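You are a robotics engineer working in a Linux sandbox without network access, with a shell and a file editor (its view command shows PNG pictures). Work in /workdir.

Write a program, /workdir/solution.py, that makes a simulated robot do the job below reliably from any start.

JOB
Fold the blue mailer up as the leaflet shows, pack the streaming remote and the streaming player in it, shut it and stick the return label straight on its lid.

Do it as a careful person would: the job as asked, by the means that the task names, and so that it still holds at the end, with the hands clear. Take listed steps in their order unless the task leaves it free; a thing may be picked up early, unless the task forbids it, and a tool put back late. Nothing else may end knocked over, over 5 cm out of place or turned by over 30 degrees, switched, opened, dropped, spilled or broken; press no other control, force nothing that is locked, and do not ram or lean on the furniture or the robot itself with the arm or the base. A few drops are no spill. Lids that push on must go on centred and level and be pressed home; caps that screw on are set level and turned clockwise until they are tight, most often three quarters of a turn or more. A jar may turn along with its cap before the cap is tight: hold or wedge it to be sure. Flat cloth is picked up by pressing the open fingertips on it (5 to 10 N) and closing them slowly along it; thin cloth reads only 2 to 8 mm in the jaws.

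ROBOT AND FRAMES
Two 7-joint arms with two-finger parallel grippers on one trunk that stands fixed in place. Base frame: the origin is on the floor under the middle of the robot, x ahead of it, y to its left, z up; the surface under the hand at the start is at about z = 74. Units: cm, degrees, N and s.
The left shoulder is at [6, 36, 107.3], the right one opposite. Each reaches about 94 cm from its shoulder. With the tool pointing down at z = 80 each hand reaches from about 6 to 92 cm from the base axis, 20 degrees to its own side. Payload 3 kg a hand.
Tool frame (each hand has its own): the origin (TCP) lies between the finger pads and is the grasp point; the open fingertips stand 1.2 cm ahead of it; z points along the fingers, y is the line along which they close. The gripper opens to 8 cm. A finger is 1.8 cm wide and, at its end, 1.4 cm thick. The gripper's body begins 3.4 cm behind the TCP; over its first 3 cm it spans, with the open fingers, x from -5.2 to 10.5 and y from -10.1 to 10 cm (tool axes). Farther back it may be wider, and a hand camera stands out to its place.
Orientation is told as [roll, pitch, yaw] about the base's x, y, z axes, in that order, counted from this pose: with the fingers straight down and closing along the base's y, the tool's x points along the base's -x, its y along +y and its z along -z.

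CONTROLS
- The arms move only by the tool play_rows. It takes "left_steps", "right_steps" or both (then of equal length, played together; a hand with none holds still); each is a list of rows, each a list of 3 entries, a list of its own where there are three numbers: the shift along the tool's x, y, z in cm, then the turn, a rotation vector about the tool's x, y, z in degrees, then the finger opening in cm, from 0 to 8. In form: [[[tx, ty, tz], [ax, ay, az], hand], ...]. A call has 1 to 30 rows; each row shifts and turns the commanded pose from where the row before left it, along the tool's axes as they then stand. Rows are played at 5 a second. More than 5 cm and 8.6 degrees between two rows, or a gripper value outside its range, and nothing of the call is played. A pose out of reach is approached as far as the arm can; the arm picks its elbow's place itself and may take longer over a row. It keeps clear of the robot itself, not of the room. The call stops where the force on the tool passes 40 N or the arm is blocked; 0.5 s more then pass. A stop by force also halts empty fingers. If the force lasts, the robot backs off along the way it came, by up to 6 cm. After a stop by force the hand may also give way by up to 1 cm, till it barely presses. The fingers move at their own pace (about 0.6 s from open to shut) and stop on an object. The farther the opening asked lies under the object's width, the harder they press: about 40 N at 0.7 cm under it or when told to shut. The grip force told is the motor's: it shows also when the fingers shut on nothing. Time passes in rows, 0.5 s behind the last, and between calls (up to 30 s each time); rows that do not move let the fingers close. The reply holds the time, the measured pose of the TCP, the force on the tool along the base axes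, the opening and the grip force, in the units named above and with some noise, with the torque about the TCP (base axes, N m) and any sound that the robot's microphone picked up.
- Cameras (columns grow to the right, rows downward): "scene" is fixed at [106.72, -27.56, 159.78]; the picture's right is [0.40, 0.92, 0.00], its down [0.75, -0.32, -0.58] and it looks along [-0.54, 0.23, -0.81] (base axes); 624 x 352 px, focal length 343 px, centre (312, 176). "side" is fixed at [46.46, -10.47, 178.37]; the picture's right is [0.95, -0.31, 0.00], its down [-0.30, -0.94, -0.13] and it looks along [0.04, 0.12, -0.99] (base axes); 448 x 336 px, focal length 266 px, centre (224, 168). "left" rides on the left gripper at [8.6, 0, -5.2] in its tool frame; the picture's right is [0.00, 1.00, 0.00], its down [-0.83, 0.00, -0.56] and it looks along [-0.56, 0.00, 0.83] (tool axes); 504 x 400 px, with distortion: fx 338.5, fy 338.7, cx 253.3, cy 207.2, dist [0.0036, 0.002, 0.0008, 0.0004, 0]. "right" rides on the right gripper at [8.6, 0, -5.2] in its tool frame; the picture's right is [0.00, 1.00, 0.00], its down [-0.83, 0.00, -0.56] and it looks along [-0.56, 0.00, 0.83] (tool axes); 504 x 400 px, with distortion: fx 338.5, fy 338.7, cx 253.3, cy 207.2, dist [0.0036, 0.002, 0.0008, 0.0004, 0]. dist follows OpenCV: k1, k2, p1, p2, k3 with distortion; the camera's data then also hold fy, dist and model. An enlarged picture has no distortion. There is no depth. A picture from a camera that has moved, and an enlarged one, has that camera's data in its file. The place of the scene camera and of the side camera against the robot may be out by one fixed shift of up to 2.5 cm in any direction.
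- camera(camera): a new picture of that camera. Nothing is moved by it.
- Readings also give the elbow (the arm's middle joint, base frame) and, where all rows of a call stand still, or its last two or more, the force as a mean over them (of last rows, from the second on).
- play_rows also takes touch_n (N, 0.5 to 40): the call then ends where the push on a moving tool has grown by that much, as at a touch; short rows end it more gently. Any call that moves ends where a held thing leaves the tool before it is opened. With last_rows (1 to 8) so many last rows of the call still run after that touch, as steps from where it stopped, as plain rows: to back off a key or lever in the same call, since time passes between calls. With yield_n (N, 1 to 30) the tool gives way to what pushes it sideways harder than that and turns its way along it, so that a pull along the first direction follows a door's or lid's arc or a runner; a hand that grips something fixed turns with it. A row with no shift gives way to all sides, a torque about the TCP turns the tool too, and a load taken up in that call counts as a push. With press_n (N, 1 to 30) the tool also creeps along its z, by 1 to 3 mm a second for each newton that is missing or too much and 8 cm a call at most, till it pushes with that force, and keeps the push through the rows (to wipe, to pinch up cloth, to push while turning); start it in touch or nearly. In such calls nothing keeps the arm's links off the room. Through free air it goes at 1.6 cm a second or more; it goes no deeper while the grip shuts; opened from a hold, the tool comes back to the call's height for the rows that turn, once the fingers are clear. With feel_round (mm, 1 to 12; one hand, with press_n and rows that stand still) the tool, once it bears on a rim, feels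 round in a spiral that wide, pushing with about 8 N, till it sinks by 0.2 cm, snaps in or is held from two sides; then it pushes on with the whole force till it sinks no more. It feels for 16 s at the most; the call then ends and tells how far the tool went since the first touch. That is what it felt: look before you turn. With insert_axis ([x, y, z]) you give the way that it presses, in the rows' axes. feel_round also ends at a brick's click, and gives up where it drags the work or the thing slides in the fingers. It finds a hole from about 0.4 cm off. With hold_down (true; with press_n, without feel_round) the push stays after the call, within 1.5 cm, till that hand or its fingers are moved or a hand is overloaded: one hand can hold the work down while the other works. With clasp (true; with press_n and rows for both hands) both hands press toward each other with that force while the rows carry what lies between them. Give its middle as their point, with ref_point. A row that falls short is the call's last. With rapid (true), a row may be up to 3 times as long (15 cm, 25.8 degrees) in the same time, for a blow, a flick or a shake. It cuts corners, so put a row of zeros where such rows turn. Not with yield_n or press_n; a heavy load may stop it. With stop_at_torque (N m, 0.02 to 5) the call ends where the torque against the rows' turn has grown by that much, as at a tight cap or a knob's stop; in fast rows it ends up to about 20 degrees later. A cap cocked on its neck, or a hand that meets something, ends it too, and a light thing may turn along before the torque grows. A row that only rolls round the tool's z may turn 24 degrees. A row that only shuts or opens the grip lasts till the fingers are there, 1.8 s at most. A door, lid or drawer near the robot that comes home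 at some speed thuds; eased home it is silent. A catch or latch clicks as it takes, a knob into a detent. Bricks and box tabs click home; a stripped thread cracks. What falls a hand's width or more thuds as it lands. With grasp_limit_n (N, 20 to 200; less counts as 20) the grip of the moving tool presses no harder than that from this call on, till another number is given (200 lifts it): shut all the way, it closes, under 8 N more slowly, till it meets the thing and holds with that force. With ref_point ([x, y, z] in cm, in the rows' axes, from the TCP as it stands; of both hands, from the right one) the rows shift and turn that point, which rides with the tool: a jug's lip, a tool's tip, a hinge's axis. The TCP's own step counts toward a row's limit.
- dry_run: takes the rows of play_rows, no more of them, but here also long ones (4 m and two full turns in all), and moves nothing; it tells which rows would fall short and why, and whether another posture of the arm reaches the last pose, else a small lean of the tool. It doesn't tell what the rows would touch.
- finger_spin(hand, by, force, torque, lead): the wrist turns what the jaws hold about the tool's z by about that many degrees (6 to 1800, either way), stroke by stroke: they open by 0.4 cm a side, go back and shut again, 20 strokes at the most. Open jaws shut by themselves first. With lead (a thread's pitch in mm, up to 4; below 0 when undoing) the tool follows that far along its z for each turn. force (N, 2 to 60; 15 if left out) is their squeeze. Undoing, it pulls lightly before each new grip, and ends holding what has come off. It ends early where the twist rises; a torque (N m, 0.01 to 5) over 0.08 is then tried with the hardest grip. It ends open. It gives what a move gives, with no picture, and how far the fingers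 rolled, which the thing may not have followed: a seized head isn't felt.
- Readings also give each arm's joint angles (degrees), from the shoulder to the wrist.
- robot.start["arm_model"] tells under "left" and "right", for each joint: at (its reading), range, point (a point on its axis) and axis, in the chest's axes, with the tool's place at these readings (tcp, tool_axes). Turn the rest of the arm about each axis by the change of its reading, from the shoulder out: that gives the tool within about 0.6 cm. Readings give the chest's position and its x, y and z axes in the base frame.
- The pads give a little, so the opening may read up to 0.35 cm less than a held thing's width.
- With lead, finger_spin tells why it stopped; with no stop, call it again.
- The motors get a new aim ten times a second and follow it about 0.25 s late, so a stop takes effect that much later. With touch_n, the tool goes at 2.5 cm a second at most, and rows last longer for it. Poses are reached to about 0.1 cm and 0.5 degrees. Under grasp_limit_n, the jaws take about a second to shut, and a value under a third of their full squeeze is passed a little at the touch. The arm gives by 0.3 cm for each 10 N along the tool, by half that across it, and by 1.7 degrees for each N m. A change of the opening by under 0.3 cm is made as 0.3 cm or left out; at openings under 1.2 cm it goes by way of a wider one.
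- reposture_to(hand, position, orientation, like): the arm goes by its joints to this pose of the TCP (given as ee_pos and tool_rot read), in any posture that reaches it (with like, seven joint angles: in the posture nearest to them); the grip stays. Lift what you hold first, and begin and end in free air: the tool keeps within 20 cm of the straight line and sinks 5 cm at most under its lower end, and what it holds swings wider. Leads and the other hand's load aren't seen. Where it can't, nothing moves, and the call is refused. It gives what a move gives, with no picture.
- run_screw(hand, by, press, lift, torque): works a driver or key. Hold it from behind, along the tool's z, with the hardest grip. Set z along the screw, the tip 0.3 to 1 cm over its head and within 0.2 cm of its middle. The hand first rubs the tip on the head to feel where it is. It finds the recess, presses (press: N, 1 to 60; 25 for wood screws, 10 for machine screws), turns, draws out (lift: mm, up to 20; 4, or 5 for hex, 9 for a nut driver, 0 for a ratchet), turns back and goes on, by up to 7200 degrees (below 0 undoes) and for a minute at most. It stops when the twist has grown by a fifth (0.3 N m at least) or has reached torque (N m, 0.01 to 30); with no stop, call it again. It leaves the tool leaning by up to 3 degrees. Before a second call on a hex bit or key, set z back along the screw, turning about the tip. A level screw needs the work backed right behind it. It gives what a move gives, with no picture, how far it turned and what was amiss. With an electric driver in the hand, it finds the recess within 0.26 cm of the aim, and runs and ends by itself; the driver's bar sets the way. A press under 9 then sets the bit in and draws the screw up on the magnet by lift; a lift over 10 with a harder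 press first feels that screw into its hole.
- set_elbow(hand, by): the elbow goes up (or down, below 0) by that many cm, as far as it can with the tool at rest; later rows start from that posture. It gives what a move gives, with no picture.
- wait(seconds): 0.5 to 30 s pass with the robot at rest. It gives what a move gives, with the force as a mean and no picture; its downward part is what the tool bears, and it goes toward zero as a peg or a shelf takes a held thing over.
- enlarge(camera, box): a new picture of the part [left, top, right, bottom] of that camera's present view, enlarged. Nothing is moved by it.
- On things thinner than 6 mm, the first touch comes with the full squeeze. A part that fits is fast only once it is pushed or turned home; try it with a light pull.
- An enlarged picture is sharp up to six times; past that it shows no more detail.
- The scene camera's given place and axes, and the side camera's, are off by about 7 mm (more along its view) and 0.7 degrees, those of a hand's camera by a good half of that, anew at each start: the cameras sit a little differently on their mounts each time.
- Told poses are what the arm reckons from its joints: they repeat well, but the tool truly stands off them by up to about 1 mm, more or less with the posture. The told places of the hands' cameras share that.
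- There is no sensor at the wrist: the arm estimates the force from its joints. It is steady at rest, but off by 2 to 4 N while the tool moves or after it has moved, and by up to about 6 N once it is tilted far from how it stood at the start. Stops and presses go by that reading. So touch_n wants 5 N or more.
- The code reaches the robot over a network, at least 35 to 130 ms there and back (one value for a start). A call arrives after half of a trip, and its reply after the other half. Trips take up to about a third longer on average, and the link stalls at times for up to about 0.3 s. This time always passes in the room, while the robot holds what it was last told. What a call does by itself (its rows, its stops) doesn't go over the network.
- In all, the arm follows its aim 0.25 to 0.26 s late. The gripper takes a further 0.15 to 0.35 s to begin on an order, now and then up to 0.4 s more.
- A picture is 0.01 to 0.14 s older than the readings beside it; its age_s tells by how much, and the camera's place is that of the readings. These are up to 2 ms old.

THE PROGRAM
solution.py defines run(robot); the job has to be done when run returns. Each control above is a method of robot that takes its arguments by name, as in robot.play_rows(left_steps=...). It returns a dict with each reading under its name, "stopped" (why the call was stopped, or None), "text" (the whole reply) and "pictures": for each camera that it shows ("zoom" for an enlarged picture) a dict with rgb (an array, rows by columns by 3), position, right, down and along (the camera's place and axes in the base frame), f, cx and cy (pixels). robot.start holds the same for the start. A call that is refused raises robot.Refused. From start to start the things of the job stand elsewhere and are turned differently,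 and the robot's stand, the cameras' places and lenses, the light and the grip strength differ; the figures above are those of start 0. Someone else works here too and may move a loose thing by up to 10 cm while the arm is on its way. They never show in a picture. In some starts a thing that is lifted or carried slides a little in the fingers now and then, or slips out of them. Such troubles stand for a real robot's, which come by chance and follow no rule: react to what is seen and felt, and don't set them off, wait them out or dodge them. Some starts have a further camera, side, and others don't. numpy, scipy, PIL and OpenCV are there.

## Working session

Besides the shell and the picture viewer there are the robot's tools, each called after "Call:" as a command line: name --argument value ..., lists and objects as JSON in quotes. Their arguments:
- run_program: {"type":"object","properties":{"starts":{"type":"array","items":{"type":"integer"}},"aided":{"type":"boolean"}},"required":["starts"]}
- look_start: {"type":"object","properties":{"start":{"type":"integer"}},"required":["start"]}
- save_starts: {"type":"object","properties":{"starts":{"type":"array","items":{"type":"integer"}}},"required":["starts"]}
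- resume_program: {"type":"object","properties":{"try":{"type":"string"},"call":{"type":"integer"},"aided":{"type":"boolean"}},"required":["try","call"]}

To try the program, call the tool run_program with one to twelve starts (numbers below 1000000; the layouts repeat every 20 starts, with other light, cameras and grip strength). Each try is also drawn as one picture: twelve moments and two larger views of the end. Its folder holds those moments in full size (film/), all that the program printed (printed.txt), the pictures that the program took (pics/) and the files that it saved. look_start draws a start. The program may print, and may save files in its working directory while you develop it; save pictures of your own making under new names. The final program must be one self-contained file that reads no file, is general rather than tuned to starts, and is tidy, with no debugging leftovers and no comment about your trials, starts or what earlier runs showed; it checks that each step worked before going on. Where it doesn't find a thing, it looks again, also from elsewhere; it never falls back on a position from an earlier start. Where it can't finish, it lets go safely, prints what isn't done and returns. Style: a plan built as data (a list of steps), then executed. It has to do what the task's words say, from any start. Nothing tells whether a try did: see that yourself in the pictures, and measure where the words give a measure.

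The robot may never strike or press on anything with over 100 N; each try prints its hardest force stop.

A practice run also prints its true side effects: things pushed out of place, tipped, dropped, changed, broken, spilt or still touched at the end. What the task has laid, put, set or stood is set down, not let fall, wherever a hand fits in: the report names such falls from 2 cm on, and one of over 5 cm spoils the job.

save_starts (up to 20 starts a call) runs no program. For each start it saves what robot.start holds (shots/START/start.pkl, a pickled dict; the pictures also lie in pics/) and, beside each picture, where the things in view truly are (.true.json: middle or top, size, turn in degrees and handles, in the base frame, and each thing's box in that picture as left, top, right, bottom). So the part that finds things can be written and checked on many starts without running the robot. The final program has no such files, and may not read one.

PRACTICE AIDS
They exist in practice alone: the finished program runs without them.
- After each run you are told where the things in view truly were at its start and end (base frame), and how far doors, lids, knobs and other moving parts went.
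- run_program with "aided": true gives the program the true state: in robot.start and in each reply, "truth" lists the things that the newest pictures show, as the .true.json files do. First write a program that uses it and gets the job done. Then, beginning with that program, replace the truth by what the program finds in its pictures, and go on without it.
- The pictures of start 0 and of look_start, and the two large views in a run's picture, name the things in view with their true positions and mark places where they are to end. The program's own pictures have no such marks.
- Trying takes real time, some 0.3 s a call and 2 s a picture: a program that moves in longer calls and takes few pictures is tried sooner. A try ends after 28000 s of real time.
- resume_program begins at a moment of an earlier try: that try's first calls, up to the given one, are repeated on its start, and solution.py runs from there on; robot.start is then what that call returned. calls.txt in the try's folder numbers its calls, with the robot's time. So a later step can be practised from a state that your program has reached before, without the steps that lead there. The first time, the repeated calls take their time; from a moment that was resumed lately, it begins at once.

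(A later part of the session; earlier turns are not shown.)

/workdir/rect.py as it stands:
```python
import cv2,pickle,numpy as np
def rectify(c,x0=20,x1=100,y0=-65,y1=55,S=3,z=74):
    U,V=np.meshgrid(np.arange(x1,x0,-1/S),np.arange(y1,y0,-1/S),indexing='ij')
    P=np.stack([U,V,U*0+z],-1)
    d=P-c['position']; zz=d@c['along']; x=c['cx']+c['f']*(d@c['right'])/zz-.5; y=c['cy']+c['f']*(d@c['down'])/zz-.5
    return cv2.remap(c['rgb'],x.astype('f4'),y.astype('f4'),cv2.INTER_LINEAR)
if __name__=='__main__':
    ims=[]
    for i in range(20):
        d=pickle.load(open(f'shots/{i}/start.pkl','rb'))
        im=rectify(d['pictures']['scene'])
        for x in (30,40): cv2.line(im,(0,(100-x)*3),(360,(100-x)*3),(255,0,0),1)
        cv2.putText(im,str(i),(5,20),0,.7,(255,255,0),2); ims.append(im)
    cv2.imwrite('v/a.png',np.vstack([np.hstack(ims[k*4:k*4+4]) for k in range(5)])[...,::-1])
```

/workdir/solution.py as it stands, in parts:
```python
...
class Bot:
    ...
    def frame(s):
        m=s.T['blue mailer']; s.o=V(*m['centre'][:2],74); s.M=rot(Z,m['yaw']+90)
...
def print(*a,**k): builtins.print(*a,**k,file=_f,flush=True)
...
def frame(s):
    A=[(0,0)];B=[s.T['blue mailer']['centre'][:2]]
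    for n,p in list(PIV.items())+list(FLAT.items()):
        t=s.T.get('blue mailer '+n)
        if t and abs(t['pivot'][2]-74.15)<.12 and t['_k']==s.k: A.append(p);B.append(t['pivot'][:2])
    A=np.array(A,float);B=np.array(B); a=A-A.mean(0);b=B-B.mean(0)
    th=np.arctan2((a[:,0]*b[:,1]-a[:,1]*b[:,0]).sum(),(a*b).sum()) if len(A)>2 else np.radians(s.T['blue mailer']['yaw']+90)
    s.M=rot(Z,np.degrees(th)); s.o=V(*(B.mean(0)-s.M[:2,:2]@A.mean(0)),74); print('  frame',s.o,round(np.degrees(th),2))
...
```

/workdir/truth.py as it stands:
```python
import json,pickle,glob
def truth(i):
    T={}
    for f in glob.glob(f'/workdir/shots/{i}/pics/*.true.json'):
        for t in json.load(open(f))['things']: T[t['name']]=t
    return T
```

View /workdir/v/a.png

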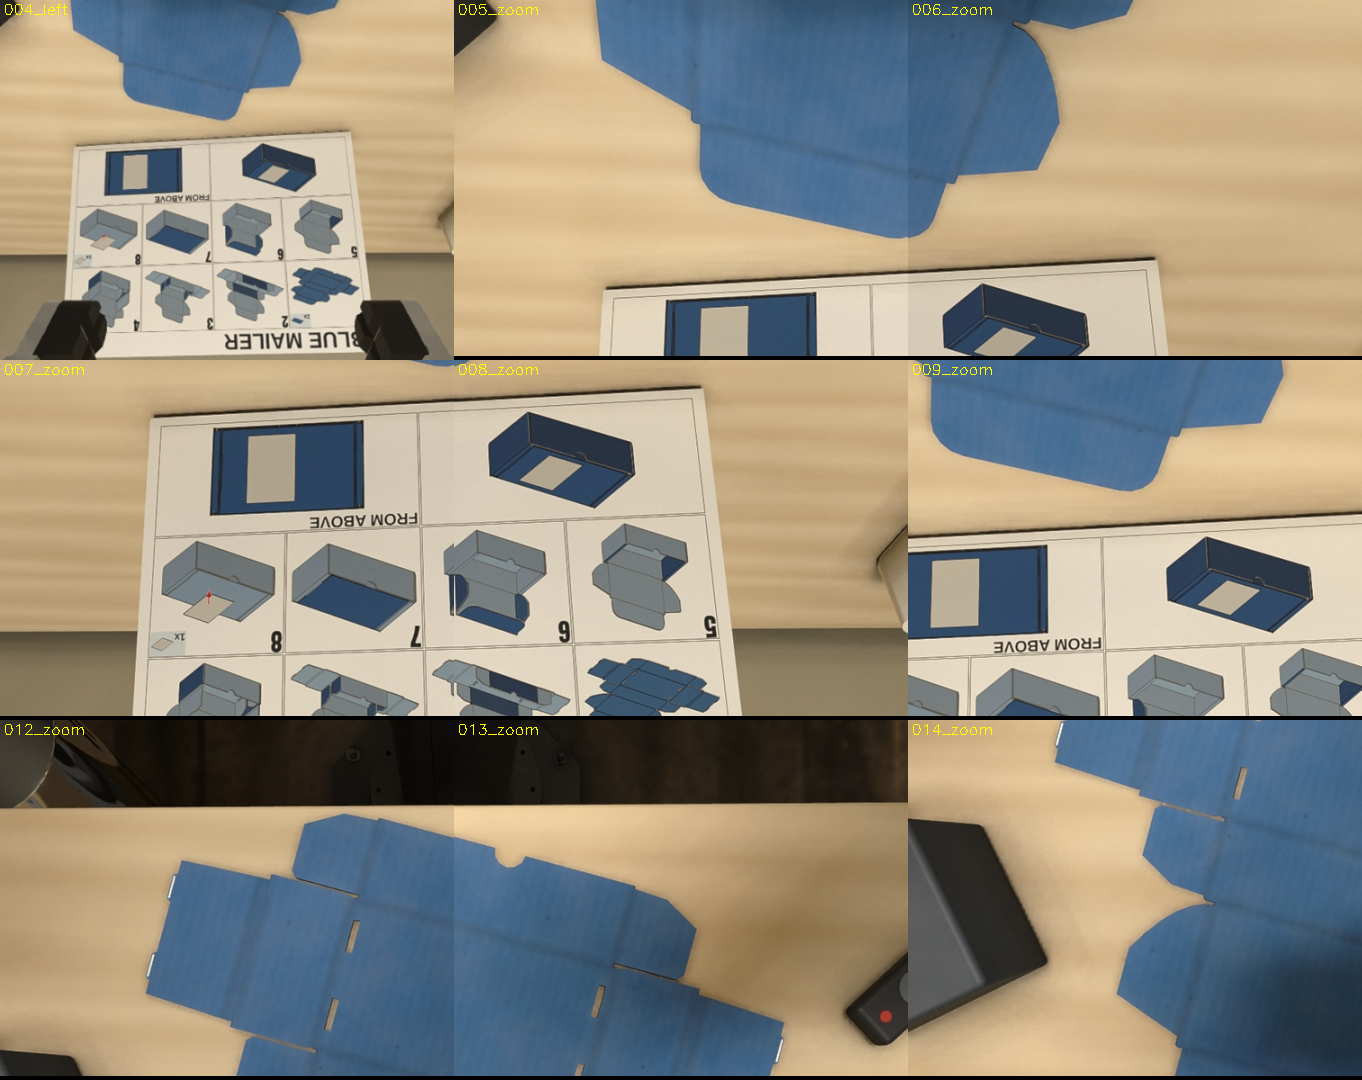

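```bash
mkdir -p /workdir/src && cd /workdir/src && cat > a_core.py <<'EOF'
import numpy as np
import cv2
from scipy.spatial.transform import Rotation

HANDS = ('left', 'right')
SIDE = {'left': 1, 'right': -1}
HAND = {1: 'left', -1: 'right'}
X, Y, Z = np.eye(3)
DOWN = np.diag([-1.0, 1.0, -1.0])
TIP = 1.2           # fingertips ahead of the TCP


class Trouble(Exception):
    """A step did not come out as it should."""


def vec(*a):
    return np.array(a, float)


def cs(deg):
    return np.cos(np.radians(deg)), np.sin(np.radians(deg))


def rot(axis, deg):
    axis = np.asarray(axis, float)
    return Rotation.from_rotvec(axis / np.linalg.norm(axis) * np.radians(deg)).as_matrix()


def ori(yaw=0.0, lean=0.0, to=0.0):
    """Fingers down, turned by yaw; then the body leaned by `lean` toward the azimuth `to`."""
    c, s = cs(to)
    return rot([-s, c, 0], lean) @ rot(Z, yaw) @ DOWN


def wrap(deg, middle=0.0, period=360.0):
    return (deg - middle + period / 2) % period - period / 2 + middle


class Frame:
    """A place and a turn about the vertical."""

    def __init__(self, origin, yaw):
        self.o, self.yaw, self.M = np.array(origin, float), float(yaw), rot(Z, yaw)

    def point(self, p):
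        return self.o + np.asarray(p, float) @ self.M.T

    def local(self, p):
        return (np.asarray(p, float) - self.o) @ self.M

    def pose(self, tip, R, grip=None):
        return self.point(tip), self.M @ R, grip

    def sub(self, origin, yaw):
        return Frame(self.point(origin), self.yaw + yaw)


def at(place, R, grip, part):
    """The pose that puts `part` (tool axes, from between the fingertips) at `place`."""
    return np.asarray(place, float) - R @ np.asarray(part, float), R, grip


def shifted(pose, by, grip=None):
    return pose[0] + np.asarray(by, float), pose[1], pose[2] if grip is None else grip


class Arms:
    """Both arms. A pose is (point between the fingertips, tool axes, opening) in the base frame."""

    def __init__(self, robot):
        self.robot, self.reply = robot, robot.start
        self.pose = {h: self.measured(h) for h in HANDS}

    def measured(self, h):
        R = Rotation.from_euler('xyz', self.reply[h + '_tool_rot'], degrees=True).as_matrix() @ DOWN
        return np.array(self.reply[h + '_ee_pos']) + TIP * R[:, 2], R, float(np.clip(self.width(h), 0, 8))

    def width(self, h):
        return self.reply[h + '_gripper_width']

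    def force(self, h):
        return np.array(self.reply[h + '_contact_force'])

    def resync(self, h):
        self.pose[h] = self.measured(h)[:2] + (self.pose[h][2],)

    def play(self, paths, step=3.0, turn=8.0, rest=0, **options):
        """Take each hand through its poses. Returns why the robot stopped, or None."""
        paths = {h: [p] if isinstance(p, tuple) else list(p) for h, p in paths.items()}
        legs = max(map(len, paths.values()))
        counts = np.ones(legs, int)
        for h, path in paths.items():
            path[:] = [self.pose[h]] + path + path[-1:] * (legs - len(path))
            for k in range(legs):
                (p, R, g), (q, S, opening) = path[k:k + 2]
                path[k + 1] = q, S, g if opening is None else opening
                shift = np.linalg.norm(q - p - TIP * (S - R)[:, 2])
                angle = np.degrees(Rotation.from_matrix(R.T @ S).magnitude())
                counts[k] = max(counts[k], np.ceil(shift / step), np.ceil(angle / turn))
        rows, poses = {h: [] for h in paths}, {h: [] for h in paths}
        for h, path in paths.items():
            for (p, R, g), (q, S, opening), n in zip(path, path[1:], counts):
                spin = Rotation.from_matrix(R.T @ S).as_rotvec(degrees=True) / n
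                tcp, axes = p - TIP * R[:, 2], R
                for i in range(1, n + 1):
                    tip, grip = p + (q - p) * i / n, float(g + (opening - g) * i / n)
                    turned = axes @ Rotation.from_rotvec(spin, degrees=True).as_matrix()
                    rows[h].append([list(axes.T @ (tip - TIP * turned[:, 2] - tcp)), list(spin), grip])
                    tcp, axes = tip - TIP * turned[:, 2], turned
                    poses[h].append((tip, axes, grip))
            rows[h] += [[[0, 0, 0], [0, 0, 0], float(path[-1][2])]] * rest
            poses[h] += [path[-1]] * rest
        for k in range(0, counts.sum() + rest, 30):
            self.reply = self.robot.play_rows(**{h + '_steps': r[k:k + 30] for h, r in rows.items()}, **options)
            for h in paths:
                self.pose[h] = poses[h][k:k + 30][-1]
            if self.reply['stopped']:
                for h in paths:
                    self.resync(h)
                return self.reply['stopped']
        return None

    def move(self, h, path, **options):
        """A move that has to run to its end."""
        stopped = self.play({h: path}, **options)
        if stopped:
            raise Trouble(stopped)

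    def settle(self, h, path, **options):
        """A move that ends in free air, where the measured place is taken as the commanded one."""
        self.move(h, path, rest=2, **options)
        self.pose[h] = (self.measured(h)[0],) + self.pose[h][1:]

    def grip(self, h, opening, **options):
        self.move(h, self.pose[h][:2] + (opening,), rest=2, **options)

    @staticmethod
    def heading(h, R):
        """The tool's yaw, counted within the range that this wrist turns through."""
        x, y, z, w = Rotation.from_matrix(R @ DOWN).as_quat()
        return wrap(np.degrees(2 * np.arctan2(z, w)), -90.0 * SIDE[h] - 15 * SIDE[h])

    def travel(self, h, goal, height):
        """Up to `height`, across while turning the way the wrist allows, and down to the goal."""
        p, R, g = self.pose[h]
        q, S, opening = goal
        top = vec(p[0], p[1], max(p[2], height))
        over = vec(q[0], q[1], max(q[2], height))
        a, b = self.heading(h, R), self.heading(h, S)
        lean = [Rotation.from_matrix(T @ ori(yaw).T).as_rotvec() for T, yaw in ((R, a), (S, b))]
        path = [(top, R, g)]
        n = int(abs(b - a) // 45) + 1
        for f in np.arange(1, n + 1) / n:
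            tilt = Rotation.from_rotvec(lean[0] + (lean[1] - lean[0]) * f).as_matrix()
            path.append((top + (over - top) * f, tilt @ ori(a + (b - a) * f), opening))
        self.settle(h, path + [goal], step=4.0)
EOF
cat > z_dev.py <<'EOF'


# ---------------------------------------------------------------- development only
import builtins
np.set_printoptions(precision=2,suppress=True,linewidth=170)
_f=open('log.txt','w')
def log(*a,**k): builtins.print(*a,**k,file=_f,flush=True)
SH={'left inner wall':'LI','left wall top':'LT','left outer wall':'LO','right inner wall':'RI','right wall top':'RT','right outer wall':'RO','front wall':'F','back wall':'B','lid':'lid','tuck flap':'tuck','left front ear':'LFE','right front ear':'RFE','left back ear':'LBE','right back ear':'RBE','left lid wing':'LW','right lid wing':'RW'}
PIV={'back wall':(5.39,0),'front wall':(-5.41,0),'left outer wall':(0,9.33),'right outer wall':(0,-9.33)}
class Count:
    "counts calls so that the log can name resume points"
    def __init__(s,r): s.r=r; s.n=0; s.start=r.start; s.Refused=r.Refused
    def __getattr__(s,k):
        f=getattr(s.r,k)
        def g(**kw):
            s.n+=1; out=f(**kw)
            if k=='play_rows':
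                if out['stopped']: log(f'  STOP@{s.n}',out['stopped'][:110])
                for l in out['text'].split('\n'):
                    if not l.startswith(('t:','left','right','chest','stop')): log('  >>',l[:160])
            return out
        return g
class Dev:
    T={}; A={}; k=0
    def truth(s,tag='',cams=('scene','side'),quiet=False):
        s.k+=1; A={}
        for c in cams:
            try: r=s.robot.camera(camera=c)
            except s.robot.Refused: continue
            tr=r['truth']
            if isinstance(tr,dict): tr=tr['things']
            for t in tr: t['_k']=s.k; s.T[t['name']]=t; A[t['name']]=t
        m=s.T['blue mailer']
        ang={SH[n[12:]]:t['now'] for n,t in A.items() if 'now' in t and n.startswith('blue')}; s.A.update(ang)
        a=[];b=[]
        if m['_k']==s.k: a.append((0,0));b.append(m['centre'][:2])
        for n,p in PIV.items():
            t=A.get('blue mailer '+n)
            if t: a.append(p);b.append(t['pivot'][:2])
        if len(a)>1:
            a=np.array(a,float);b=np.array(b); a0=a-a.mean(0);b0=b-b.mean(0)
            th=np.degrees(np.arctan2((a0[:,0]*b0[:,1]-a0[:,1]*b0[:,0]).sum(),(a0*b0).sum())) if len(a)>2 or m['_k']!=s.k else m['yaw']+90
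            s.tbox=Frame(vec(*(b.mean(0)-rot(Z,th)[:2,:2]@a.mean(0)),74),th)
        else: s.tbox=Frame(vec(*m['centre'][:2],74),m['yaw']+90)
        if not quiet: log(f'  <{tag} #{s.robot.n}>',' '.join(f"{n}={v:.0f}" for n,v in sorted(ang.items()) if abs(v)>1.6),'| box',s.tbox.o[:2],round(s.tbox.yaw,1),'z',m['centre'][2],'tilt',m['tilt'])
    def st(s,tag=''):
        a=s.arms
        log(f"[{tag} #{s.robot.n}]",*[f"{h[0]}:{s.box.local(a.measured(h)[0])} F{(a.force(h)@s.box.M).round(1)} g{a.width(h):.2f}" for h in HANDS if a.measured(h)[0][2]<97])
    def see(s,tag='',**k):
        s.truth(tag,**k); s.box=s.tbox
    def pic(s,cam,box=None):
        if box: s.robot.enlarge(camera=cam,box=box)
        else: s.robot.camera(camera=cam)
    def zoom(s,cam='scene',r=16,c=(0,0,3)):
        p=s.robot.camera(camera=cam)['pictures'][cam]; d=s.box.point(c)-p['position']; z=d@p['along']
        x,y=p['cx']+p['f']*(d@p['right'])/z,p['cy']+p['f']*(d@p['down'])/z; w=p['f']*r/z; H,W=p['rgb'].shape[:2]
        s.robot.enlarge(camera=cam,box=[int(max(0,x-w)),int(max(0,y-.8*w)),int(min(W,x+w)),int(min(H,y+.8*w))])
EOF
cat > d_steps.py <<'EOF'


FINGER = 0.9        # half a finger's width
TABLE = 74.0


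class Job:
    def __init__(self, robot):
        self.robot, self.arms = robot, Arms(robot)

    def park(self, h, height=24.0):
        self.arms.travel(h, (vec(46, 44 * SIDE[h], TABLE + 30), ori(), 8.0), TABLE + height)

    def hold_down(self, h, tip, R, opening, force=14.0, height=12.0):
        """Press the card on the table at `tip` (box frame) and keep pressing."""
        arms = self.arms
        low = np.abs(R[2, 0]) * FINGER + np.abs(R[2, 1]) * (opening / 2 + 1.4)
        pose = self.box.pose(vec(*tip, 0.4 + low), R, opening)
        arms.travel(h, shifted(pose, 1.2 * Z), TABLE + height)
        arms.move(h, pose, step=0.15, rest=1)
        arms.move(h, pose, rest=8, press_n=force, hold_down=True)

    def let_up(self, h, by=4.0):
        self.arms.resync(h)
        self.arms.settle(h, shifted(self.arms.pose[h], by * Z), step=1.0)

    def get_under(self, h, flap, reach, opening, lead=1, flip=False, height=12.0):
        """Walk a flat flap's edge up the sides of the two fingers."""
        arms, w = self.arms, opening / 2 + 1.3

        def corner(side, out, z, yaw, roll, lean=0.0, up=0.0):
            R = rot(X, -lean) @ rot(Z, -lead * yaw) @ rot(Y, -lead * roll) @ ori(-90)
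            tip = vec(side * lead * w, out, z) - R @ vec(-FINGER, side * lead * w, -up)
            return flap.pose(tip, R @ rot(Z, 180 * flip), opening)

        roll, inward = np.degrees(1 / (2 * w)), reach - 0.3
        arms.travel(h, corner(1, reach + 0.6, 1.0, 5, 0), TABLE + height)
        arms.move(h, corner(1, reach + 0.6, 0.1, 5, 0), step=0.15, rest=2)
        arms.move(h, corner(1, inward, 0.1, 5, 0), step=0.15); self.st('pushed')
        arms.move(h, [corner(1, inward - 0.15 * f, 0.1 + f, 5, roll * f) for f in (0.25, 0.5, 0.75, 1)]); self.st('up'); self.truth('up')
        arms.move(h, [corner(1, inward - 0.15, 1.1, a, roll) for a in (2.5, 0)]
                  + [corner(-1, inward - 0.15, 0.12, -a, roll) for a in (2.5, 5, 8)]); self.st('swap'); self.truth('swap')
        return corner, roll
EOF
cat > y_run.py <<'EOF'


def run(robot):
    robot=Count(robot)
    J=type('J',(Job,Dev),{})(robot); arms=J.arms
    J.see('start')
    s=-1 if J.box.yaw>5 else 1     # side of the folding hand
    h,o=HAND[s],HAND[-s]
    J.park(h); 
    J.hold_down(o,(4.0,-s*0.5),ori(180*s,25,0),5.0); J.st('hold')
    flap=J.box.sub((-5.41,s*4.7,0),90); L=5.8
    corner,roll=J.get_under(h,flap,L,3.0,lead=-s)
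    def E(a):
        c,sn=cs(a); f=min(1,(a-8)/20)
        return corner(-1,L*c-.4,L*sn,-8*(1-f),roll*(1-f),28*f,.9)
    def Pp(a,r,lean):
        c,sn=cs(a); return corner(-1,r*c+.15*sn,.15+r*sn-.15*c,0,0,lean)
    k0=10
    for a in (16,28,44,60):
        arms.move(h,[E(k) for k in range(k0,a+1,2)]); k0=a+2; J.st(a); J.truth(a)
    for aa in ((66,72,78,84,90),(96,102,108,114,120),(125,130,135,140),(145,),(150,),(155,)):
        arms.move(h,[Pp(a,4.7,28) for a in aa]); J.st(aa[-1]); J.truth(aa[-1])
    arms.move(h,[Pp(a,4.7,28) for a in range(150,69,-10)]); J.truth('back')
EOF
cat > ../mk <<'EOF'
#!/bin/bash
cd /workdir/src; cat a_*.py $(ls b_*.py c_*.py 2>/dev/null) d_*.py z_dev.py ${1:-y_run.py} > /workdir/solution.py; python3 -m py_compile /workdir/solution.py
EOF
chmod +x ../mk; ../mk
```

```text
(no output)
```

Call:
run_program --starts '[12]' --aided true

```text
start 12: the program ran to its end; ended at 45 s after 49 calls; force stops 0; side effects: rp box is still touched; picture: runs/029_start12/film.png
truly, at the start (base frame, cm): blue mailer middle [55.3, -5.3, 74.1], turned -87.0 degrees; streaming remote middle [47.3, 25.4, 74.8], turned -68.0 degrees; blue mailer inside top [55.7, -5.3, 74.3], turned -87.0 degrees; streaming player middle [65.1, 24.0, 74.8], turned -109.0 degrees; return label middle [59.4, -44.0, 81.5], turned -78.0 degrees; blue mailer right inner wall middle [56.2, -24.1, 74.1], turned to 0.0 degrees (shut 90.0, open 0.0); blue mailer right wall top middle [56.1, -20.9, 74.1], turned to 0.0 degrees (shut 90.0, open 0.0); blue mailer right outer wall middle [55.9, -17.6, 74.1], turned to -0.0 degrees (shut 90.0, open 0.0); blue mailer right front ear middle [47.7, -17.1, 74.1], turned to -0.0 degrees (shut 90.0,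 open 0.0); blue mailer right back ear middle [64.1, -16.3, 74.1], turned to 0.0 degrees (shut 90.0, open 0.0); label feeder middle [63.4, -43.1, 77.7], turned -78.0 degrees; blue mailer front wall middle [47.0, -5.8, 74.1], turned to 0.0 degrees (shut 90.0, open 0.0); blue mailer right lid wing middle [72.4, -14.8, 74.1], turned to 0.0 degrees (shut 90.0, open 0.0); blue mailer left inner wall middle [54.3, 13.5, 74.1], turned to 0.0 degrees (shut 90.0, open 0.0); blue mailer back wall middle [63.6, -4.9, 74.1], turned to -0.0 degrees (shut 90.0, open 0.0); blue mailer left wall top middle [54.5, 10.2, 74.1], turned to 0.0 degrees (shut 90.0, open 0.0)
truly, at the end (base frame, cm): blue mailer middle [55.9, -5.3, 74.1], turned -89.0 degrees; streaming remote middle [47.3, 25.4, 74.8], turned -68.0 degrees; blue mailer inside top [56.3, -5.3, 74.3], turned -89.0 degrees; streaming player middle [65.1, 24.0, 74.8], turned -109.0 degrees; return label middle [59.4, -44.0, 81.5], turned -78.0 degrees; blue mailer back wall middle [64.3, -5.1, 74.2], turned to 0.0 degrees (shut 90.0, open 0.0); blue mailer front wall middle [49.9, -5.4, 77.0], turned to 76.8 degrees (shut 90.0, open 0.0); blue mailer left front ear middle [49.5, 5.9, 76.9], turned to -2.9 degrees (shut 90.0, open 0.0); blue mailer right back ear middle [64.4, -16.5, 74.2], turned to 0.0 degrees (shut 90.0, open 0.0); blue mailer right outer wall middle [56.2, -17.6, 74.2], turned to 0.1 degrees (shut 90.0, open 0.0); blue mailer left back ear middle [63.9, 6.2, 74.2], turned to 0.0 degrees (shut 90.0, open 0.0); blue mailer lid middle [72.5, -5.0, 74.2], turned to -0.0 degrees (shut 90.0, open 0.0); blue mailer left outer wall middle [55.7, 7.0, 74.2], turned to 0.1 degrees (shut 90.0, open 0.0); blue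 mailer right front ear middle [50.0, -16.8, 76.9], turned to -2.9 degrees (shut 90.0, open 0.0); blue mailer left wall top middle [55.6, 10.3, 74.2], turned to -0.0 degrees (shut 90.0, open 0.0); blue mailer right lid wing middle [72.7, -15.3, 74.2], turned to 0.0 degrees (shut 90.0, open 0.0)
truly, parts that move: blue mailer right inner wall turns from 90 (shut) to 0 (open) degrees: 0 at the start, 0 to 0 on the way, 0 at the end; blue mailer right wall top turns from 90 (shut) to 0 (open) degrees: 0 at the start, 0 to 0 on the way, -0 at the end; blue mailer right outer wall turns from 90 (shut) to 0 (open) degrees: -0 at the start, -0 to 1.6 on the way, 0.1 at the end; blue mailer right front ear turns from 90 (shut) to 0 (open) degrees: -0 at the start, -15.7 to -0 on the way, -2.9 at the end; blue mailer right back ear turns from 90 (shut) to 0 (open) degrees: 0 at the start, 0 to 0 on the way, 0 at the end; blue mailer front wall turns from 90 (shut) to 0 (open) degrees: 0 at the start, 0 to 142.6 on the way, 76.8 at the end; blue mailer right lid wing turns from 90 (shut) to 0 (open) degrees: 0 at the start, 0 to 0 on the way, 0 at the end; blue mailer left inner wall turns from 90 (shut) to 0 (open) degrees: 0 at the start, 0 to 0 on the way, -0 at the end
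```

```bash
cd /workdir; ./lg
```

```text
/workdir/runs/029_start12
  <start #2>  | box [55.31 -5.35] 2.8 z 74.1 tilt 0
[hold #7] r:[ 3.99 -0.53  0.65] F[ 3.7 -1.6 13.7] g4.99
[pushed #10] l:[-12.35   4.55   0.11] F[-7.3  1.5  3. ] g2.97 r:[ 3.99 -0.52  0.65] F[ 3.7 -1.6 13.9] g4.99
[up #11] l:[-12.25   4.56   0.56] F[-7.1 -0.9  0.4] g2.97 r:[ 4.04 -0.52  0.66] F[ 4.8 -2.  13.6] g4.99
  <up #13> B=2 F=3 | box [55.38 -5.32] 2.7 z 74.3 tilt 2
[swap #14] l:[-12.27   4.95   0.57] F[-7.  -1.2  0. ] g2.99 r:[ 4.12 -0.49  0.65] F[ 6.  -1.4 12.8] g4.99
  <swap #16> B=2 F=3 | box [55.46 -5.24] 2.3 z 74.3 tilt 2
[16 #17] l:[-11.88   4.86   0.71] F[-8.6  2.2  0.5] g3.06 r:[ 4.13 -0.49  0.66] F[ 7.1 -0.3 12.4] g4.99
  <16 #19> B=3 F=4 | box [55.48 -5.22] 2.1 z 74.5 tilt 3
[28 #20] l:[-10.98   4.71   1.47] F[-16.2   4.6   0.3] g2.99 r:[ 4.34 -0.59  0.71] F[11.5 -0.5 10.6] g4.99
  <28 #22> B=6 F=9 | box [55.72 -5.3 ] 1.9 z 74.7 tilt 6
[44 #23] l:[-10.01   4.63   2.81] F[-14.5   1.8   1.7] g2.97 r:[ 4.4  -0.67  0.77] F[11.4 -1.2  9.8] g4.99
  <44 #25> B=6 F=24 | box [56.1  -5.36] 1.3 z 74.7 tilt 6
[60 #26] l:[-8.46  4.6   3.86] F[-5.7  0.3  0.8] g2.99 r:[ 4.25 -0.65  0.66] F[ 9.  -1.5 10.3] g4.99
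  <60 #28> B=2 F=52 | box [56.1  -5.36] 1.3 z 74.3 tilt 2
[90 #29] l:[-6.47  4.69  4.41] F[-5.8 -0.3  2.5] g2.99 r:[ 4.21 -0.64  0.63] F[ 7.3 -2.9 11.3] g4.99
  <90 #31> F=79 | box [56.   -5.36] 1.3 z 74.2 tilt 0
[120 #32] l:[-4.14  4.61  3.96] F[-5.9 -0.6  1.1] g3.01 r:[ 4.21 -0.64  0.63] F[ 7.2 -2.9 11.4] g4.99
  <120 #34> F=109 | box [56.   -5.36] 1.3 z 74.1 tilt 0
[140 #35] l:[-2.73  4.58  3.15] F[-2.3 -0.8  4.5] g3.01 r:[ 4.2  -0.64  0.63] F[ 7.  -2.5 11.7] g4.99
  <140 #37> F=130 | box [56.   -5.34] 1.3 z 74.1 tilt 0
[145 #38] l:[-2.45  4.57  2.87] F[-2.6  0.2  5.4] g2.99 r:[ 4.2  -0.64  0.63] F[ 7.3 -2.7 11.2] g4.99
  <145 #40> F=135 | box [56.   -5.34] 1.3 z 74.1 tilt 0
[150 #41] l:[-2.27  4.54  2.66] F[-3.9  0.6  8.5] g2.97 r:[ 4.2  -0.64  0.63] F[ 7.2 -2.6 11.4] g4.99
  <150 #43> F=139 LFE=-7 RFE=-7 | box [56.   -5.34] 1.3 z 74.1 tilt 0
[155 #44] l:[-2.11  4.56  2.46] F[-4.6  1.1 11. ] g2.99 r:[ 4.2  -0.64  0.63] F[ 7.5 -2.5 11.2] g4.99
  <155 #46> F=143 LFE=-16 RFE=-16 | box [56.   -5.34] 1.3 z 74.1 tilt 0
  <back #49> F=77 LFE=-3 RFE=-3 | box [55.9 -5.3] 1.2 z 74.1 tilt 0
```

```bash
cd /workdir; cat > ov.py <<'EOF'
import cv2,pickle,numpy as np
from rect import rectify
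from truth import truth
ims=[];names=set()
for i in range(20):
    d=pickle.load(open(f'shots/{i}/start.pkl','rb')); T=truth(i); names|=set(T)
    im=rectify(d['pictures']['scene'],20,100,-65,55,3).copy()
    for x in (30,50,70,90): cv2.line(im,(0,(100-x)*3),(8,(100-x)*3),(255,0,0),1)
    cv2.line(im,(165,0),(165,240),(255,0,0),1)
    cv2.putText(im,str(i)+('' if 'side' in d['pictures'] else ' noside'),(5,20),0,.6,(255,255,0),2); ims.append(im)
    m=T['blue mailer']
    print(i,m['centre'][:2],m['yaw']+90,*[(n[-6:],T[n]['centre'][:2],T[n]['yaw']) for n in ('streaming remote','streaming player','return label') if n in T])
print([n for n in names if 'mailer' not in n])
cv2.imwrite('v/a.png',np.vstack([np.hstack(ims[k*4:k*4+4]) for k in range(5)])[...,::-1])
EOF
python3 ov.py
```

```text
0 [52.8, 6.0] 20.0 ('remote', [54.1, 37.2], 170.0) ('player', [64.4, 33.2], 165.0) (' label', [64.3, -33.9], -85.0)
1 [44.9, 0.5] -16.0 ('remote', [42.2, 32.7], -138.0) ('player', [54.8, 36.5], -20.0) (' label', [51.5, -31.8], -64.0)
2 [47.0, -14.4] -24.0 ('remote', [47.8, 19.7], -15.0) ('player', [64.2, 20.4], 121.0) (' label', [50.6, -45.5], -94.0)
3 [55.6, 0.8] 6.0 ('remote', [54.1, 37.5], 101.0) ('player', [68.0, 29.6], 149.0) (' label', [56.8, -30.2], -67.0)
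4 [58.1, -12.6] -16.0 ('remote', [57.1, 28.4], 11.0) ('player', [66.8, 21.1], -173.0) (' label', [61.4, -36.8], -116.0)
5 [57.1, 1.3] -17.0 ('remote', [55.5, 28.3], 64.0) ('player', [68.0, 27.9], 154.0) (' label', [60.6, -35.7], -55.0)
6 [59.4, -23.2] -12.0 ('remote', [57.5, 18.6], 78.0) ('player', [75.7, 21.1], -93.0) (' label', [65.6, -50.1], -75.0)
7 [53.7, -3.8] -13.0 ('remote', [53.0, 31.3], 104.0) ('player', [68.0, 20.6], -133.0) (' label', [64.5, -38.7], -74.0)
8 [57.3, -11.6] 39.0 ('remote', [54.0, 29.2], -96.0) ('player', [64.3, 16.0], -5.0) (' label', [63.4, -43.9], -93.0)
9 [47.2, -4.2] 16.0 ('remote', [53.3, 32.3], -76.0) ('player', [66.3, 29.8], 176.0) (' label', [52.6, -38.7], -112.0)
10 [43.6, -6.7] -33.0 ('remote', [37.6, 30.4], 104.0) ('player', [52.0, 26.8], -85.0) (' label', [46.1, -36.0], -105.0)
11 [44.7, -10.8] -16.0 ('remote', [44.3, 20.9], -64.0) ('player', [60.2, 17.0], -97.0) (' label', [51.8, -43.6], -59.0)
12 [55.3, -5.3] 3.0 ('remote', [47.3, 25.4], -68.0) ('player', [65.1, 24.0], -109.0) (' label', [59.4, -44.0], -78.0)
13 [54.5, 0.2] 10.0 ('remote', [47.2, 38.6], 169.0) ('player', [62.5, 30.9], 157.0) (' label', [51.1, -34.2], -105.0)
14 [56.1, -2.4] 39.0 ('remote', [53.5, 34.5], 5.0) ('player', [69.4, 33.7], 13.0) (' label', [61.5, -31.0], -74.0)
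15 [55.8, -1.7] 41.0 ('remote', [53.1, 38.0], -94.0) ('player', [66.1, 33.1], -21.0) (' label', [57.3, -29.0], -105.0)
16 [46.4, -9.3] 8.0 ('remote', [42.2, 25.8], 11.0) ('player', [54.9, 20.8], 103.0) (' label', [44.9, -43.5], -88.0)
17 [43.7, -13.6] 54.0 ('remote', [38.3, 25.6], -79.0) ('player', [52.9, 30.4], 9.0) (' label', [42.5, -34.2], -107.0)
18 [54.7, -3.6] -8.0 ('remote', [57.0, 30.5], -122.0) ('player', [71.0, 26.7], -38.0) (' label', [62.1, -34.3], -100.0)
19 [58.6, -4.1] -9.0 ('remote', [58.0, 28.8], 29.0) ('player', [75.9, 22.7], 177.0) (' label', [65.1, -36.7], -115.0)
['teal t-shirt', 'return label', 'streaming remote', 'label feeder', 'streaming player']
```

View /workdir/v/a.png

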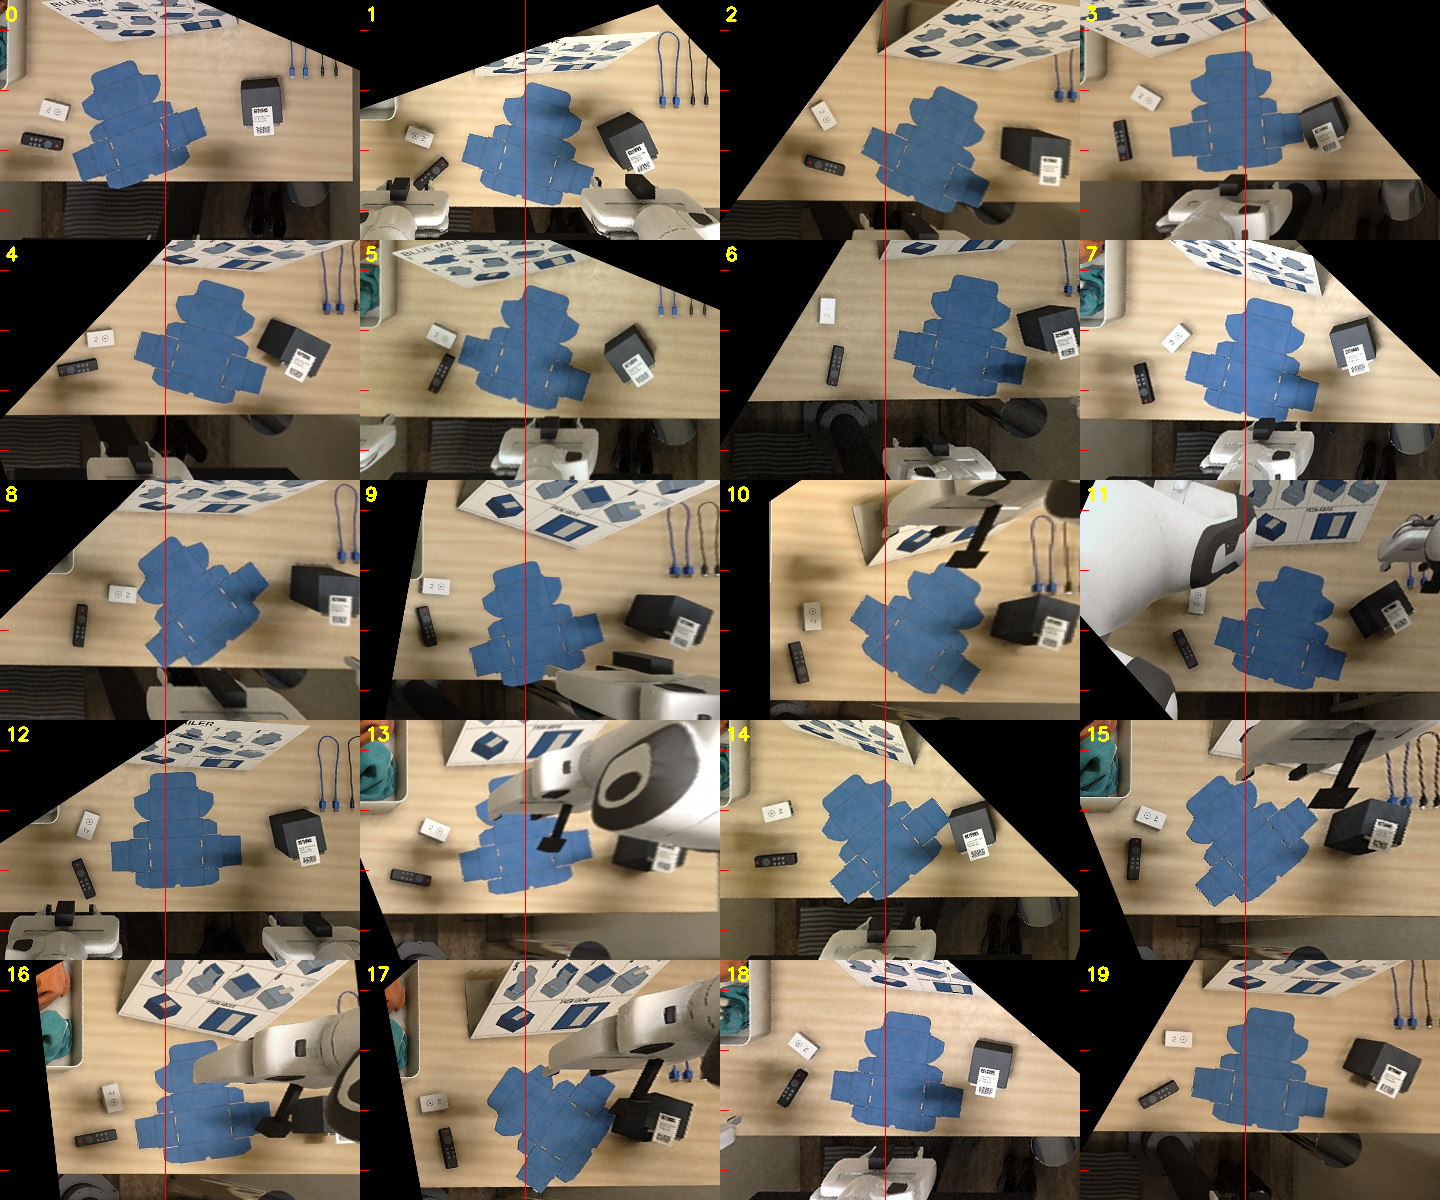

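```bash
cd /workdir/src && python3 - <<'EOF'
s=open('d_steps.py').read()
s=s[:s.index('    def get_under')]
s+='''    def get_under(self, h, flap, opening, height=12.0):
        """Walk a flat flap's edge up the sides of the two fingers, and raise it a little."""
        arms, reach = self.arms, flap.length
        flap.opening = opening
        roll, inward = np.degrees(1 / (opening + 2.6)), reach - 0.3
        arms.travel(h, flap.corner(1, reach + 0.6, 1.0, 5), TABLE + height)
        arms.move(h, flap.corner(1, reach + 0.6, 0.1, 5), step=0.15, rest=2)
        arms.move(h, flap.corner(1, inward, 0.1, 5), step=0.15); self.st('pushed')
        path = [flap.corner(1, inward - 0.15 * f, 0.1 + f, 5, roll * f) for f in (0.25, 0.5, 0.75, 1)]
        path += [flap.corner(1, inward - 0.15, 1.1, a, roll) for a in (2.5, 0)]
        path += [flap.corner(-1, inward - 0.15, 0.12, -a, roll) for a in (2.5, 5, 8)]
        for f in np.linspace(0.1, 1, 10):
            z = 1 + 2.4 * f
            path.append(flap.corner(-1, np.sqrt(reach ** 2 - z * z * 0.8) - 0.45, z, -8 * (1 - f), roll * (1 - f), 28 * f, 0.9))
        arms.move(h, path); self.st('under')

    def pinch_front(self, h, v, lean=0.0, height=12.0):
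        """Take the standing front wall by its faces."""
        s = SIDE[h]
        R = ori(-90 * s, lean, 90 * s)
        pose = self.box.pose(vec(-5.9, v, 3.0), R, 5.0)
        self.arms.travel(h, shifted(pose, -4.5 * pose[1][:, 2]), TABLE + height)
        self.arms.settle(h, pose, step=1.0)
        self.arms.move(h, self.box.pose(vec(-5.41, v, 3.0), R, 1.6), step=0.15)
        self.arms.grip(h, 0.0, grasp_limit_n=30)

    def slide(self, h, *goals):
        """Draw the pinched box over the table through these places."""
        p, R, g = self.arms.pose[h]
        p, R = self.box.local(p), self.box.M.T @ R
        self.arms.move(h, [goal.pose(p, R, g) for goal in goals], step=0.8, turn=3.0, rest=1)
        self.box = goals[-1]

    def unpinch(self, h):
        self.arms.grip(h, 4.5)
        pose = self.arms.pose[h]
        self.arms.settle(h, shifted(pose, -5 * pose[1][:, 2]), step=1.5)


class Flap:
    """A flap seen from its hinge: x runs along the hinge, y out along the flat flap."""

    def __init__(self, frame, length, lead=1, flip=False):
        self.frame, self.length, self.lead, self.flip, self.opening = frame, length, lead, flip, 3.0

    def corner(self, finger, out, z, yaw=0.0, roll=0.0, lean=0.0, up=0.0):
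        """The pose with one finger's inward corner (or a point `up` its side) at (out, z)."""
        w = finger * self.lead * (self.opening / 2 + 1.3)
        R = rot(X, -lean) @ rot(Z, -self.lead * yaw) @ rot(Y, -self.lead * roll) @ ori(-90)
        tip = vec(w, out, z) - R @ vec(-FINGER, w, -up)
        return self.frame.pose(tip, R @ rot(Z, 180 * self.flip), self.opening)

    def arc(self, *knots, pitch=4.0):
        """Poses that push the flap's outer face; each knot is (angle, radius, lean)."""
        path = []
        for a, b in zip(knots, knots[1:]):
            n = int(max(abs(b[0] - a[0]) / pitch, abs(b[1] - a[1]), abs(b[2] - a[2]) / 6)) + 1
            for angle, radius, lean in np.linspace(a, b, n + 1)[1:]:
                c, s = cs(angle)
                path.append(self.corner(-1, radius * c + 0.15 * s, 0.15 + radius * s - 0.15 * c, lean=lean))
        return path
'''
open('d_steps.py','w').write(s)
EOF
cat > y_run.py <<'EOF'


def run(robot):
    robot=Count(robot)
    J=type('J',(Job,Dev),{})(robot); arms=J.arms
    J.see('start')
    s=-1 if J.box.yaw>5 else 1     # side of the folding hand
    h,o=HAND[s],HAND[-s]
    J.park(h); 
    J.hold_down(o,(3.4,-s*0.5),ori(180*s,27,0),5.0,17); J.st('hold')
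    flap=Flap(J.box.sub((-5.41,s*4.7,0),90),5.8,lead=-s)
    J.get_under(h,flap,3.0); J.truth('under')
    arms.move(h,flap.arc((32,4.9,28),(60,4.7,28),(135,4.7,28))+flap.arc((135,4.7,28),(153,4.7,28),pitch=2)); J.st('over'); J.truth('over')
    arms.move(h,flap.arc((150,4.7,28),(65,5.2,20),pitch=10)); J.let_up(o); J.park(o); J.see('back')
    J.pinch_front(h,s*3); J.st('pinched'); J.truth('pinched')
    J.slide(h,Frame((44,-7,TABLE),0)); J.st('slid'); J.truth('slid')
    J.unpinch(h); J.see('free')
    J.park('right')
    J.hold_down('left',(0,0),ori(0),5.0); J.st('hold')
    flap=Flap(J.box.sub((5.39,0,0),-90),21.66,flip=True)
    J.get_under('right',flap,4.2); J.truth('under')
    arms.move('right',flap.arc((8,20.8,28),(30,20.4,30),pitch=2)); J.st(30); J.truth(30)
    arms.move('right',flap.arc((30,20.4,30),(55,20.2,35))); J.st(55); J.truth(55)
    arms.move('right',flap.arc((55,20.2,35),(16,20.4,30))); J.st(16); J.truth(16)
EOF
../mk
```

```text
(no output)
```

Call:
run_program --starts '[12]' --aided true

```text
start 12: the program crashed; ended at 96 s after 47 calls; force stops 1, the hardest at 40 N; side effects: rp box is still touched; picture: runs/030_start12/film.png
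truly, at the start (base frame, cm): blue mailer middle [55.3, -5.3, 74.1], turned -87.0 degrees; streaming remote middle [47.3, 25.4, 74.8], turned -68.0 degrees; blue mailer inside top [55.7, -5.3, 74.3], turned -87.0 degrees; streaming player middle [65.1, 24.0, 74.8], turned -109.0 degrees; return label middle [59.4, -44.0, 81.5], turned -78.0 degrees; blue mailer right inner wall middle [56.2, -24.1, 74.1], turned to 0.0 degrees (shut 90.0, open 0.0); blue mailer right wall top middle [56.1, -20.9, 74.1], turned to 0.0 degrees (shut 90.0, open 0.0); blue mailer right outer wall middle [55.9, -17.6, 74.1], turned to -0.0 degrees (shut 90.0, open 0.0); blue mailer right front ear middle [47.7, -17.1, 74.1], turned to -0.0 degrees (shut 90.0, open 0.0); blue mailer right back ear middle [64.1, -16.3, 74.1], turned to 0.0 degrees (shut 90.0, open 0.0); label feeder middle [63.4, -43.1, 77.7], turned -78.0 degrees; blue mailer front wall middle [47.0, -5.8, 74.1], turned to 0.0 degrees (shut 90.0, open 0.0); blue mailer right lid wing middle [72.4, -14.8, 74.1], turned to 0.0 degrees (shut 90.0, open 0.0); blue mailer left inner wall middle [54.3, 13.5, 74.1], turned to 0.0 degrees (shut 90.0, open 0.0); blue mailer back wall middle [63.6, -4.9, 74.1], turned to -0.0 degrees (shut 90.0, open 0.0); blue mailer left wall top middle [54.5, 10.2, 74.1], turned to 0.0 degrees (shut 90.0, open 0.0)
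truly, at the end (base frame, cm): blue mailer middle [55.5, -5.2, 74.2], turned -89.0 degrees; streaming remote middle [47.3, 25.4, 74.8], turned -68.0 degrees; blue mailer inside top [55.9, -5.2, 74.3], turned -89.0 degrees; streaming player middle [65.1, 24.0, 74.8], turned -109.0 degrees; return label middle [59.4, -44.0, 81.5], turned -78.0 degrees; blue mailer back wall middle [63.9, -5.1, 74.1], turned to -0.0 degrees (shut 90.0, open 0.0); blue mailer front wall middle [47.2, -5.4, 74.2], turned to 0.5 degrees (shut 90.0, open 0.0); blue mailer tuck flap middle [79.9, -4.8, 74.2], turned to 0.0 degrees (shut 90.0, open 0.0); blue mailer right outer wall middle [55.7, -17.5, 74.2], turned to 0.1 degrees (shut 90.0, open 0.0); blue mailer left outer wall middle [55.3, 7.1, 74.2], turned to 0.0 degrees (shut 90.0, open 0.0); blue mailer lid middle [72.1, -4.9, 74.1], turned to 0.0 degrees (shut 90.0, open 0.0); mailer leaflet middle [93.9, -8.8, 87.3], turned -93.0 degrees; blue mailer right back ear middle [63.9, -16.4, 74.2], turned to 0.0 degrees (shut 90.0, open 0.0); blue mailer right front ear middle [47.5, -16.7, 74.2], turned to 0.0 degrees (shut 90.0, open 0.0); blue mailer left back ear middle [63.5, 6.3, 74.2], turned to 0.0 degrees (shut 90.0, open 0.0); blue mailer left front ear middle [47.1, 6.0, 74.2], turned to 0.0 degrees (shut 90.0, open 0.0)
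truly, parts that move: blue mailer right inner wall turns from 90 (shut) to 0 (open) degrees: 0 at the start, 0 to 0 on the way, -0 at the end; blue mailer right wall top turns from 90 (shut) to 0 (open) degrees: 0 at the start, 0 to 0 on the way, -0 at the end; blue mailer right outer wall turns from 90 (shut) to 0 (open) degrees: -0 at the start, -0 to 0.1 on the way, 0.1 at the end; blue mailer right front ear turns from 90 (shut) to 0 (open) degrees: -0 at the start, -0 to -0 on the way, 0 at the end; blue mailer right back ear turns from 90 (shut) to 0 (open) degrees: 0 at the start, 0 to 0 on the way, 0 at the end; blue mailer front wall turns from 90 (shut) to 0 (open) degrees: 0 at the start, 0 to 0.5 on the way, 0.5 at the end; blue mailer right lid wing turns from 90 (shut) to 0 (open) degrees: 0 at the start, 0 to 0 on the way, 0 at the end; blue mailer left inner wall turns from 90 (shut) to 0 (open) degrees: 0 at the start, 0 to 0 on the way, -0 at the end
Traceback (most recent call last):
  File "solution.py", line 322, in run
    J.get_under('right',flap,4.2); J.truth('under')
    ~~~~~~~~~~~^^^^^^^^^^^^^^^^^^
  File "solution.py", line 198, in get_under
    arms.move(h, path); self.st('under')
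    ~~~~~~~~~^^^^^^^^^
  File "solution.py", line 128, in move
    raise Trouble(stopped)
<run_path>.Trouble: stopped in row 12 (left hand): the force on the tool passed its limit at 40 N (the readings are from after the stop) (hand on the other arm); the commanded pose is now the measured one
```

```bash
cd /workdir; ./lg
```

```text
/workdir/runs/030_start12
  <start #2>  | box [55.31 -5.35] 2.8 z 74.1 tilt 0
[hold #7] r:[ 3.32 -0.49  0.67] F[ 2.5 -0.8 17.5] g4.99
[pushed #10] l:[-12.33   4.68   0.08] F[-9.2  2.   3.3] g2.97 r:[ 3.31 -0.48  0.66] F[ 2.8 -0.7 17.4] g4.99
[under #11] l:[-10.1    4.81   2.09] F[-1.6 -2.2 -0.2] g3.01 r:[ 3.47 -0.49  0.67] F[ 6.1 -0.2 16.5] g4.99
  <under #13>  | box [55.58 -5.2 ] 1.0 z 74.1 tilt 0
[over #15] l:[-2.    4.79  1.91] F[-1.8  0.3  0.4] g3.01 r:[ 3.45 -0.48  0.68] F[ 5.  -0.9 15.9] g4.99
  <over #17>  | box [55.58 -5.2 ] 1.0 z 74.1 tilt 0
  <back #23>  | box [55.48 -5.2 ] 1.0 z 74.2 tilt 0
[pinched #27] l:[-5.42  3.04  3.1 ] F[-0.  -0.4  1.1] g0.00
  <pinched #29>  | box [55.48 -5.2 ] 1.0 z 74.2 tilt 0
[slid #30] l:[-5.37  3.05  3.06] F[ 0.3 -0.2 -0.3] g0.00
  <slid #32>  | box [55.48 -5.2 ] 1.0 z 74.2 tilt 0
  <free #36>  | box [55.48 -5.2 ] 1.0 z 74.2 tilt 0
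[hold #40] l:[ 0.12 -0.08  0.35] F[-3.8  3.  14.6] g4.97
[pushed #46] l:[ 0.13 -0.09  0.35] F[-3.5  2.9 14.6] g4.97 r:[24.68 -1.85  7.86] F[ 1.   1.8 -0.1] g4.18
  STOP@47 stopped in row 12 (left hand): the force on the tool passed its limit at 40 N (the readings are from after the
  >> the left wrist leant on something, up to 12 N
```

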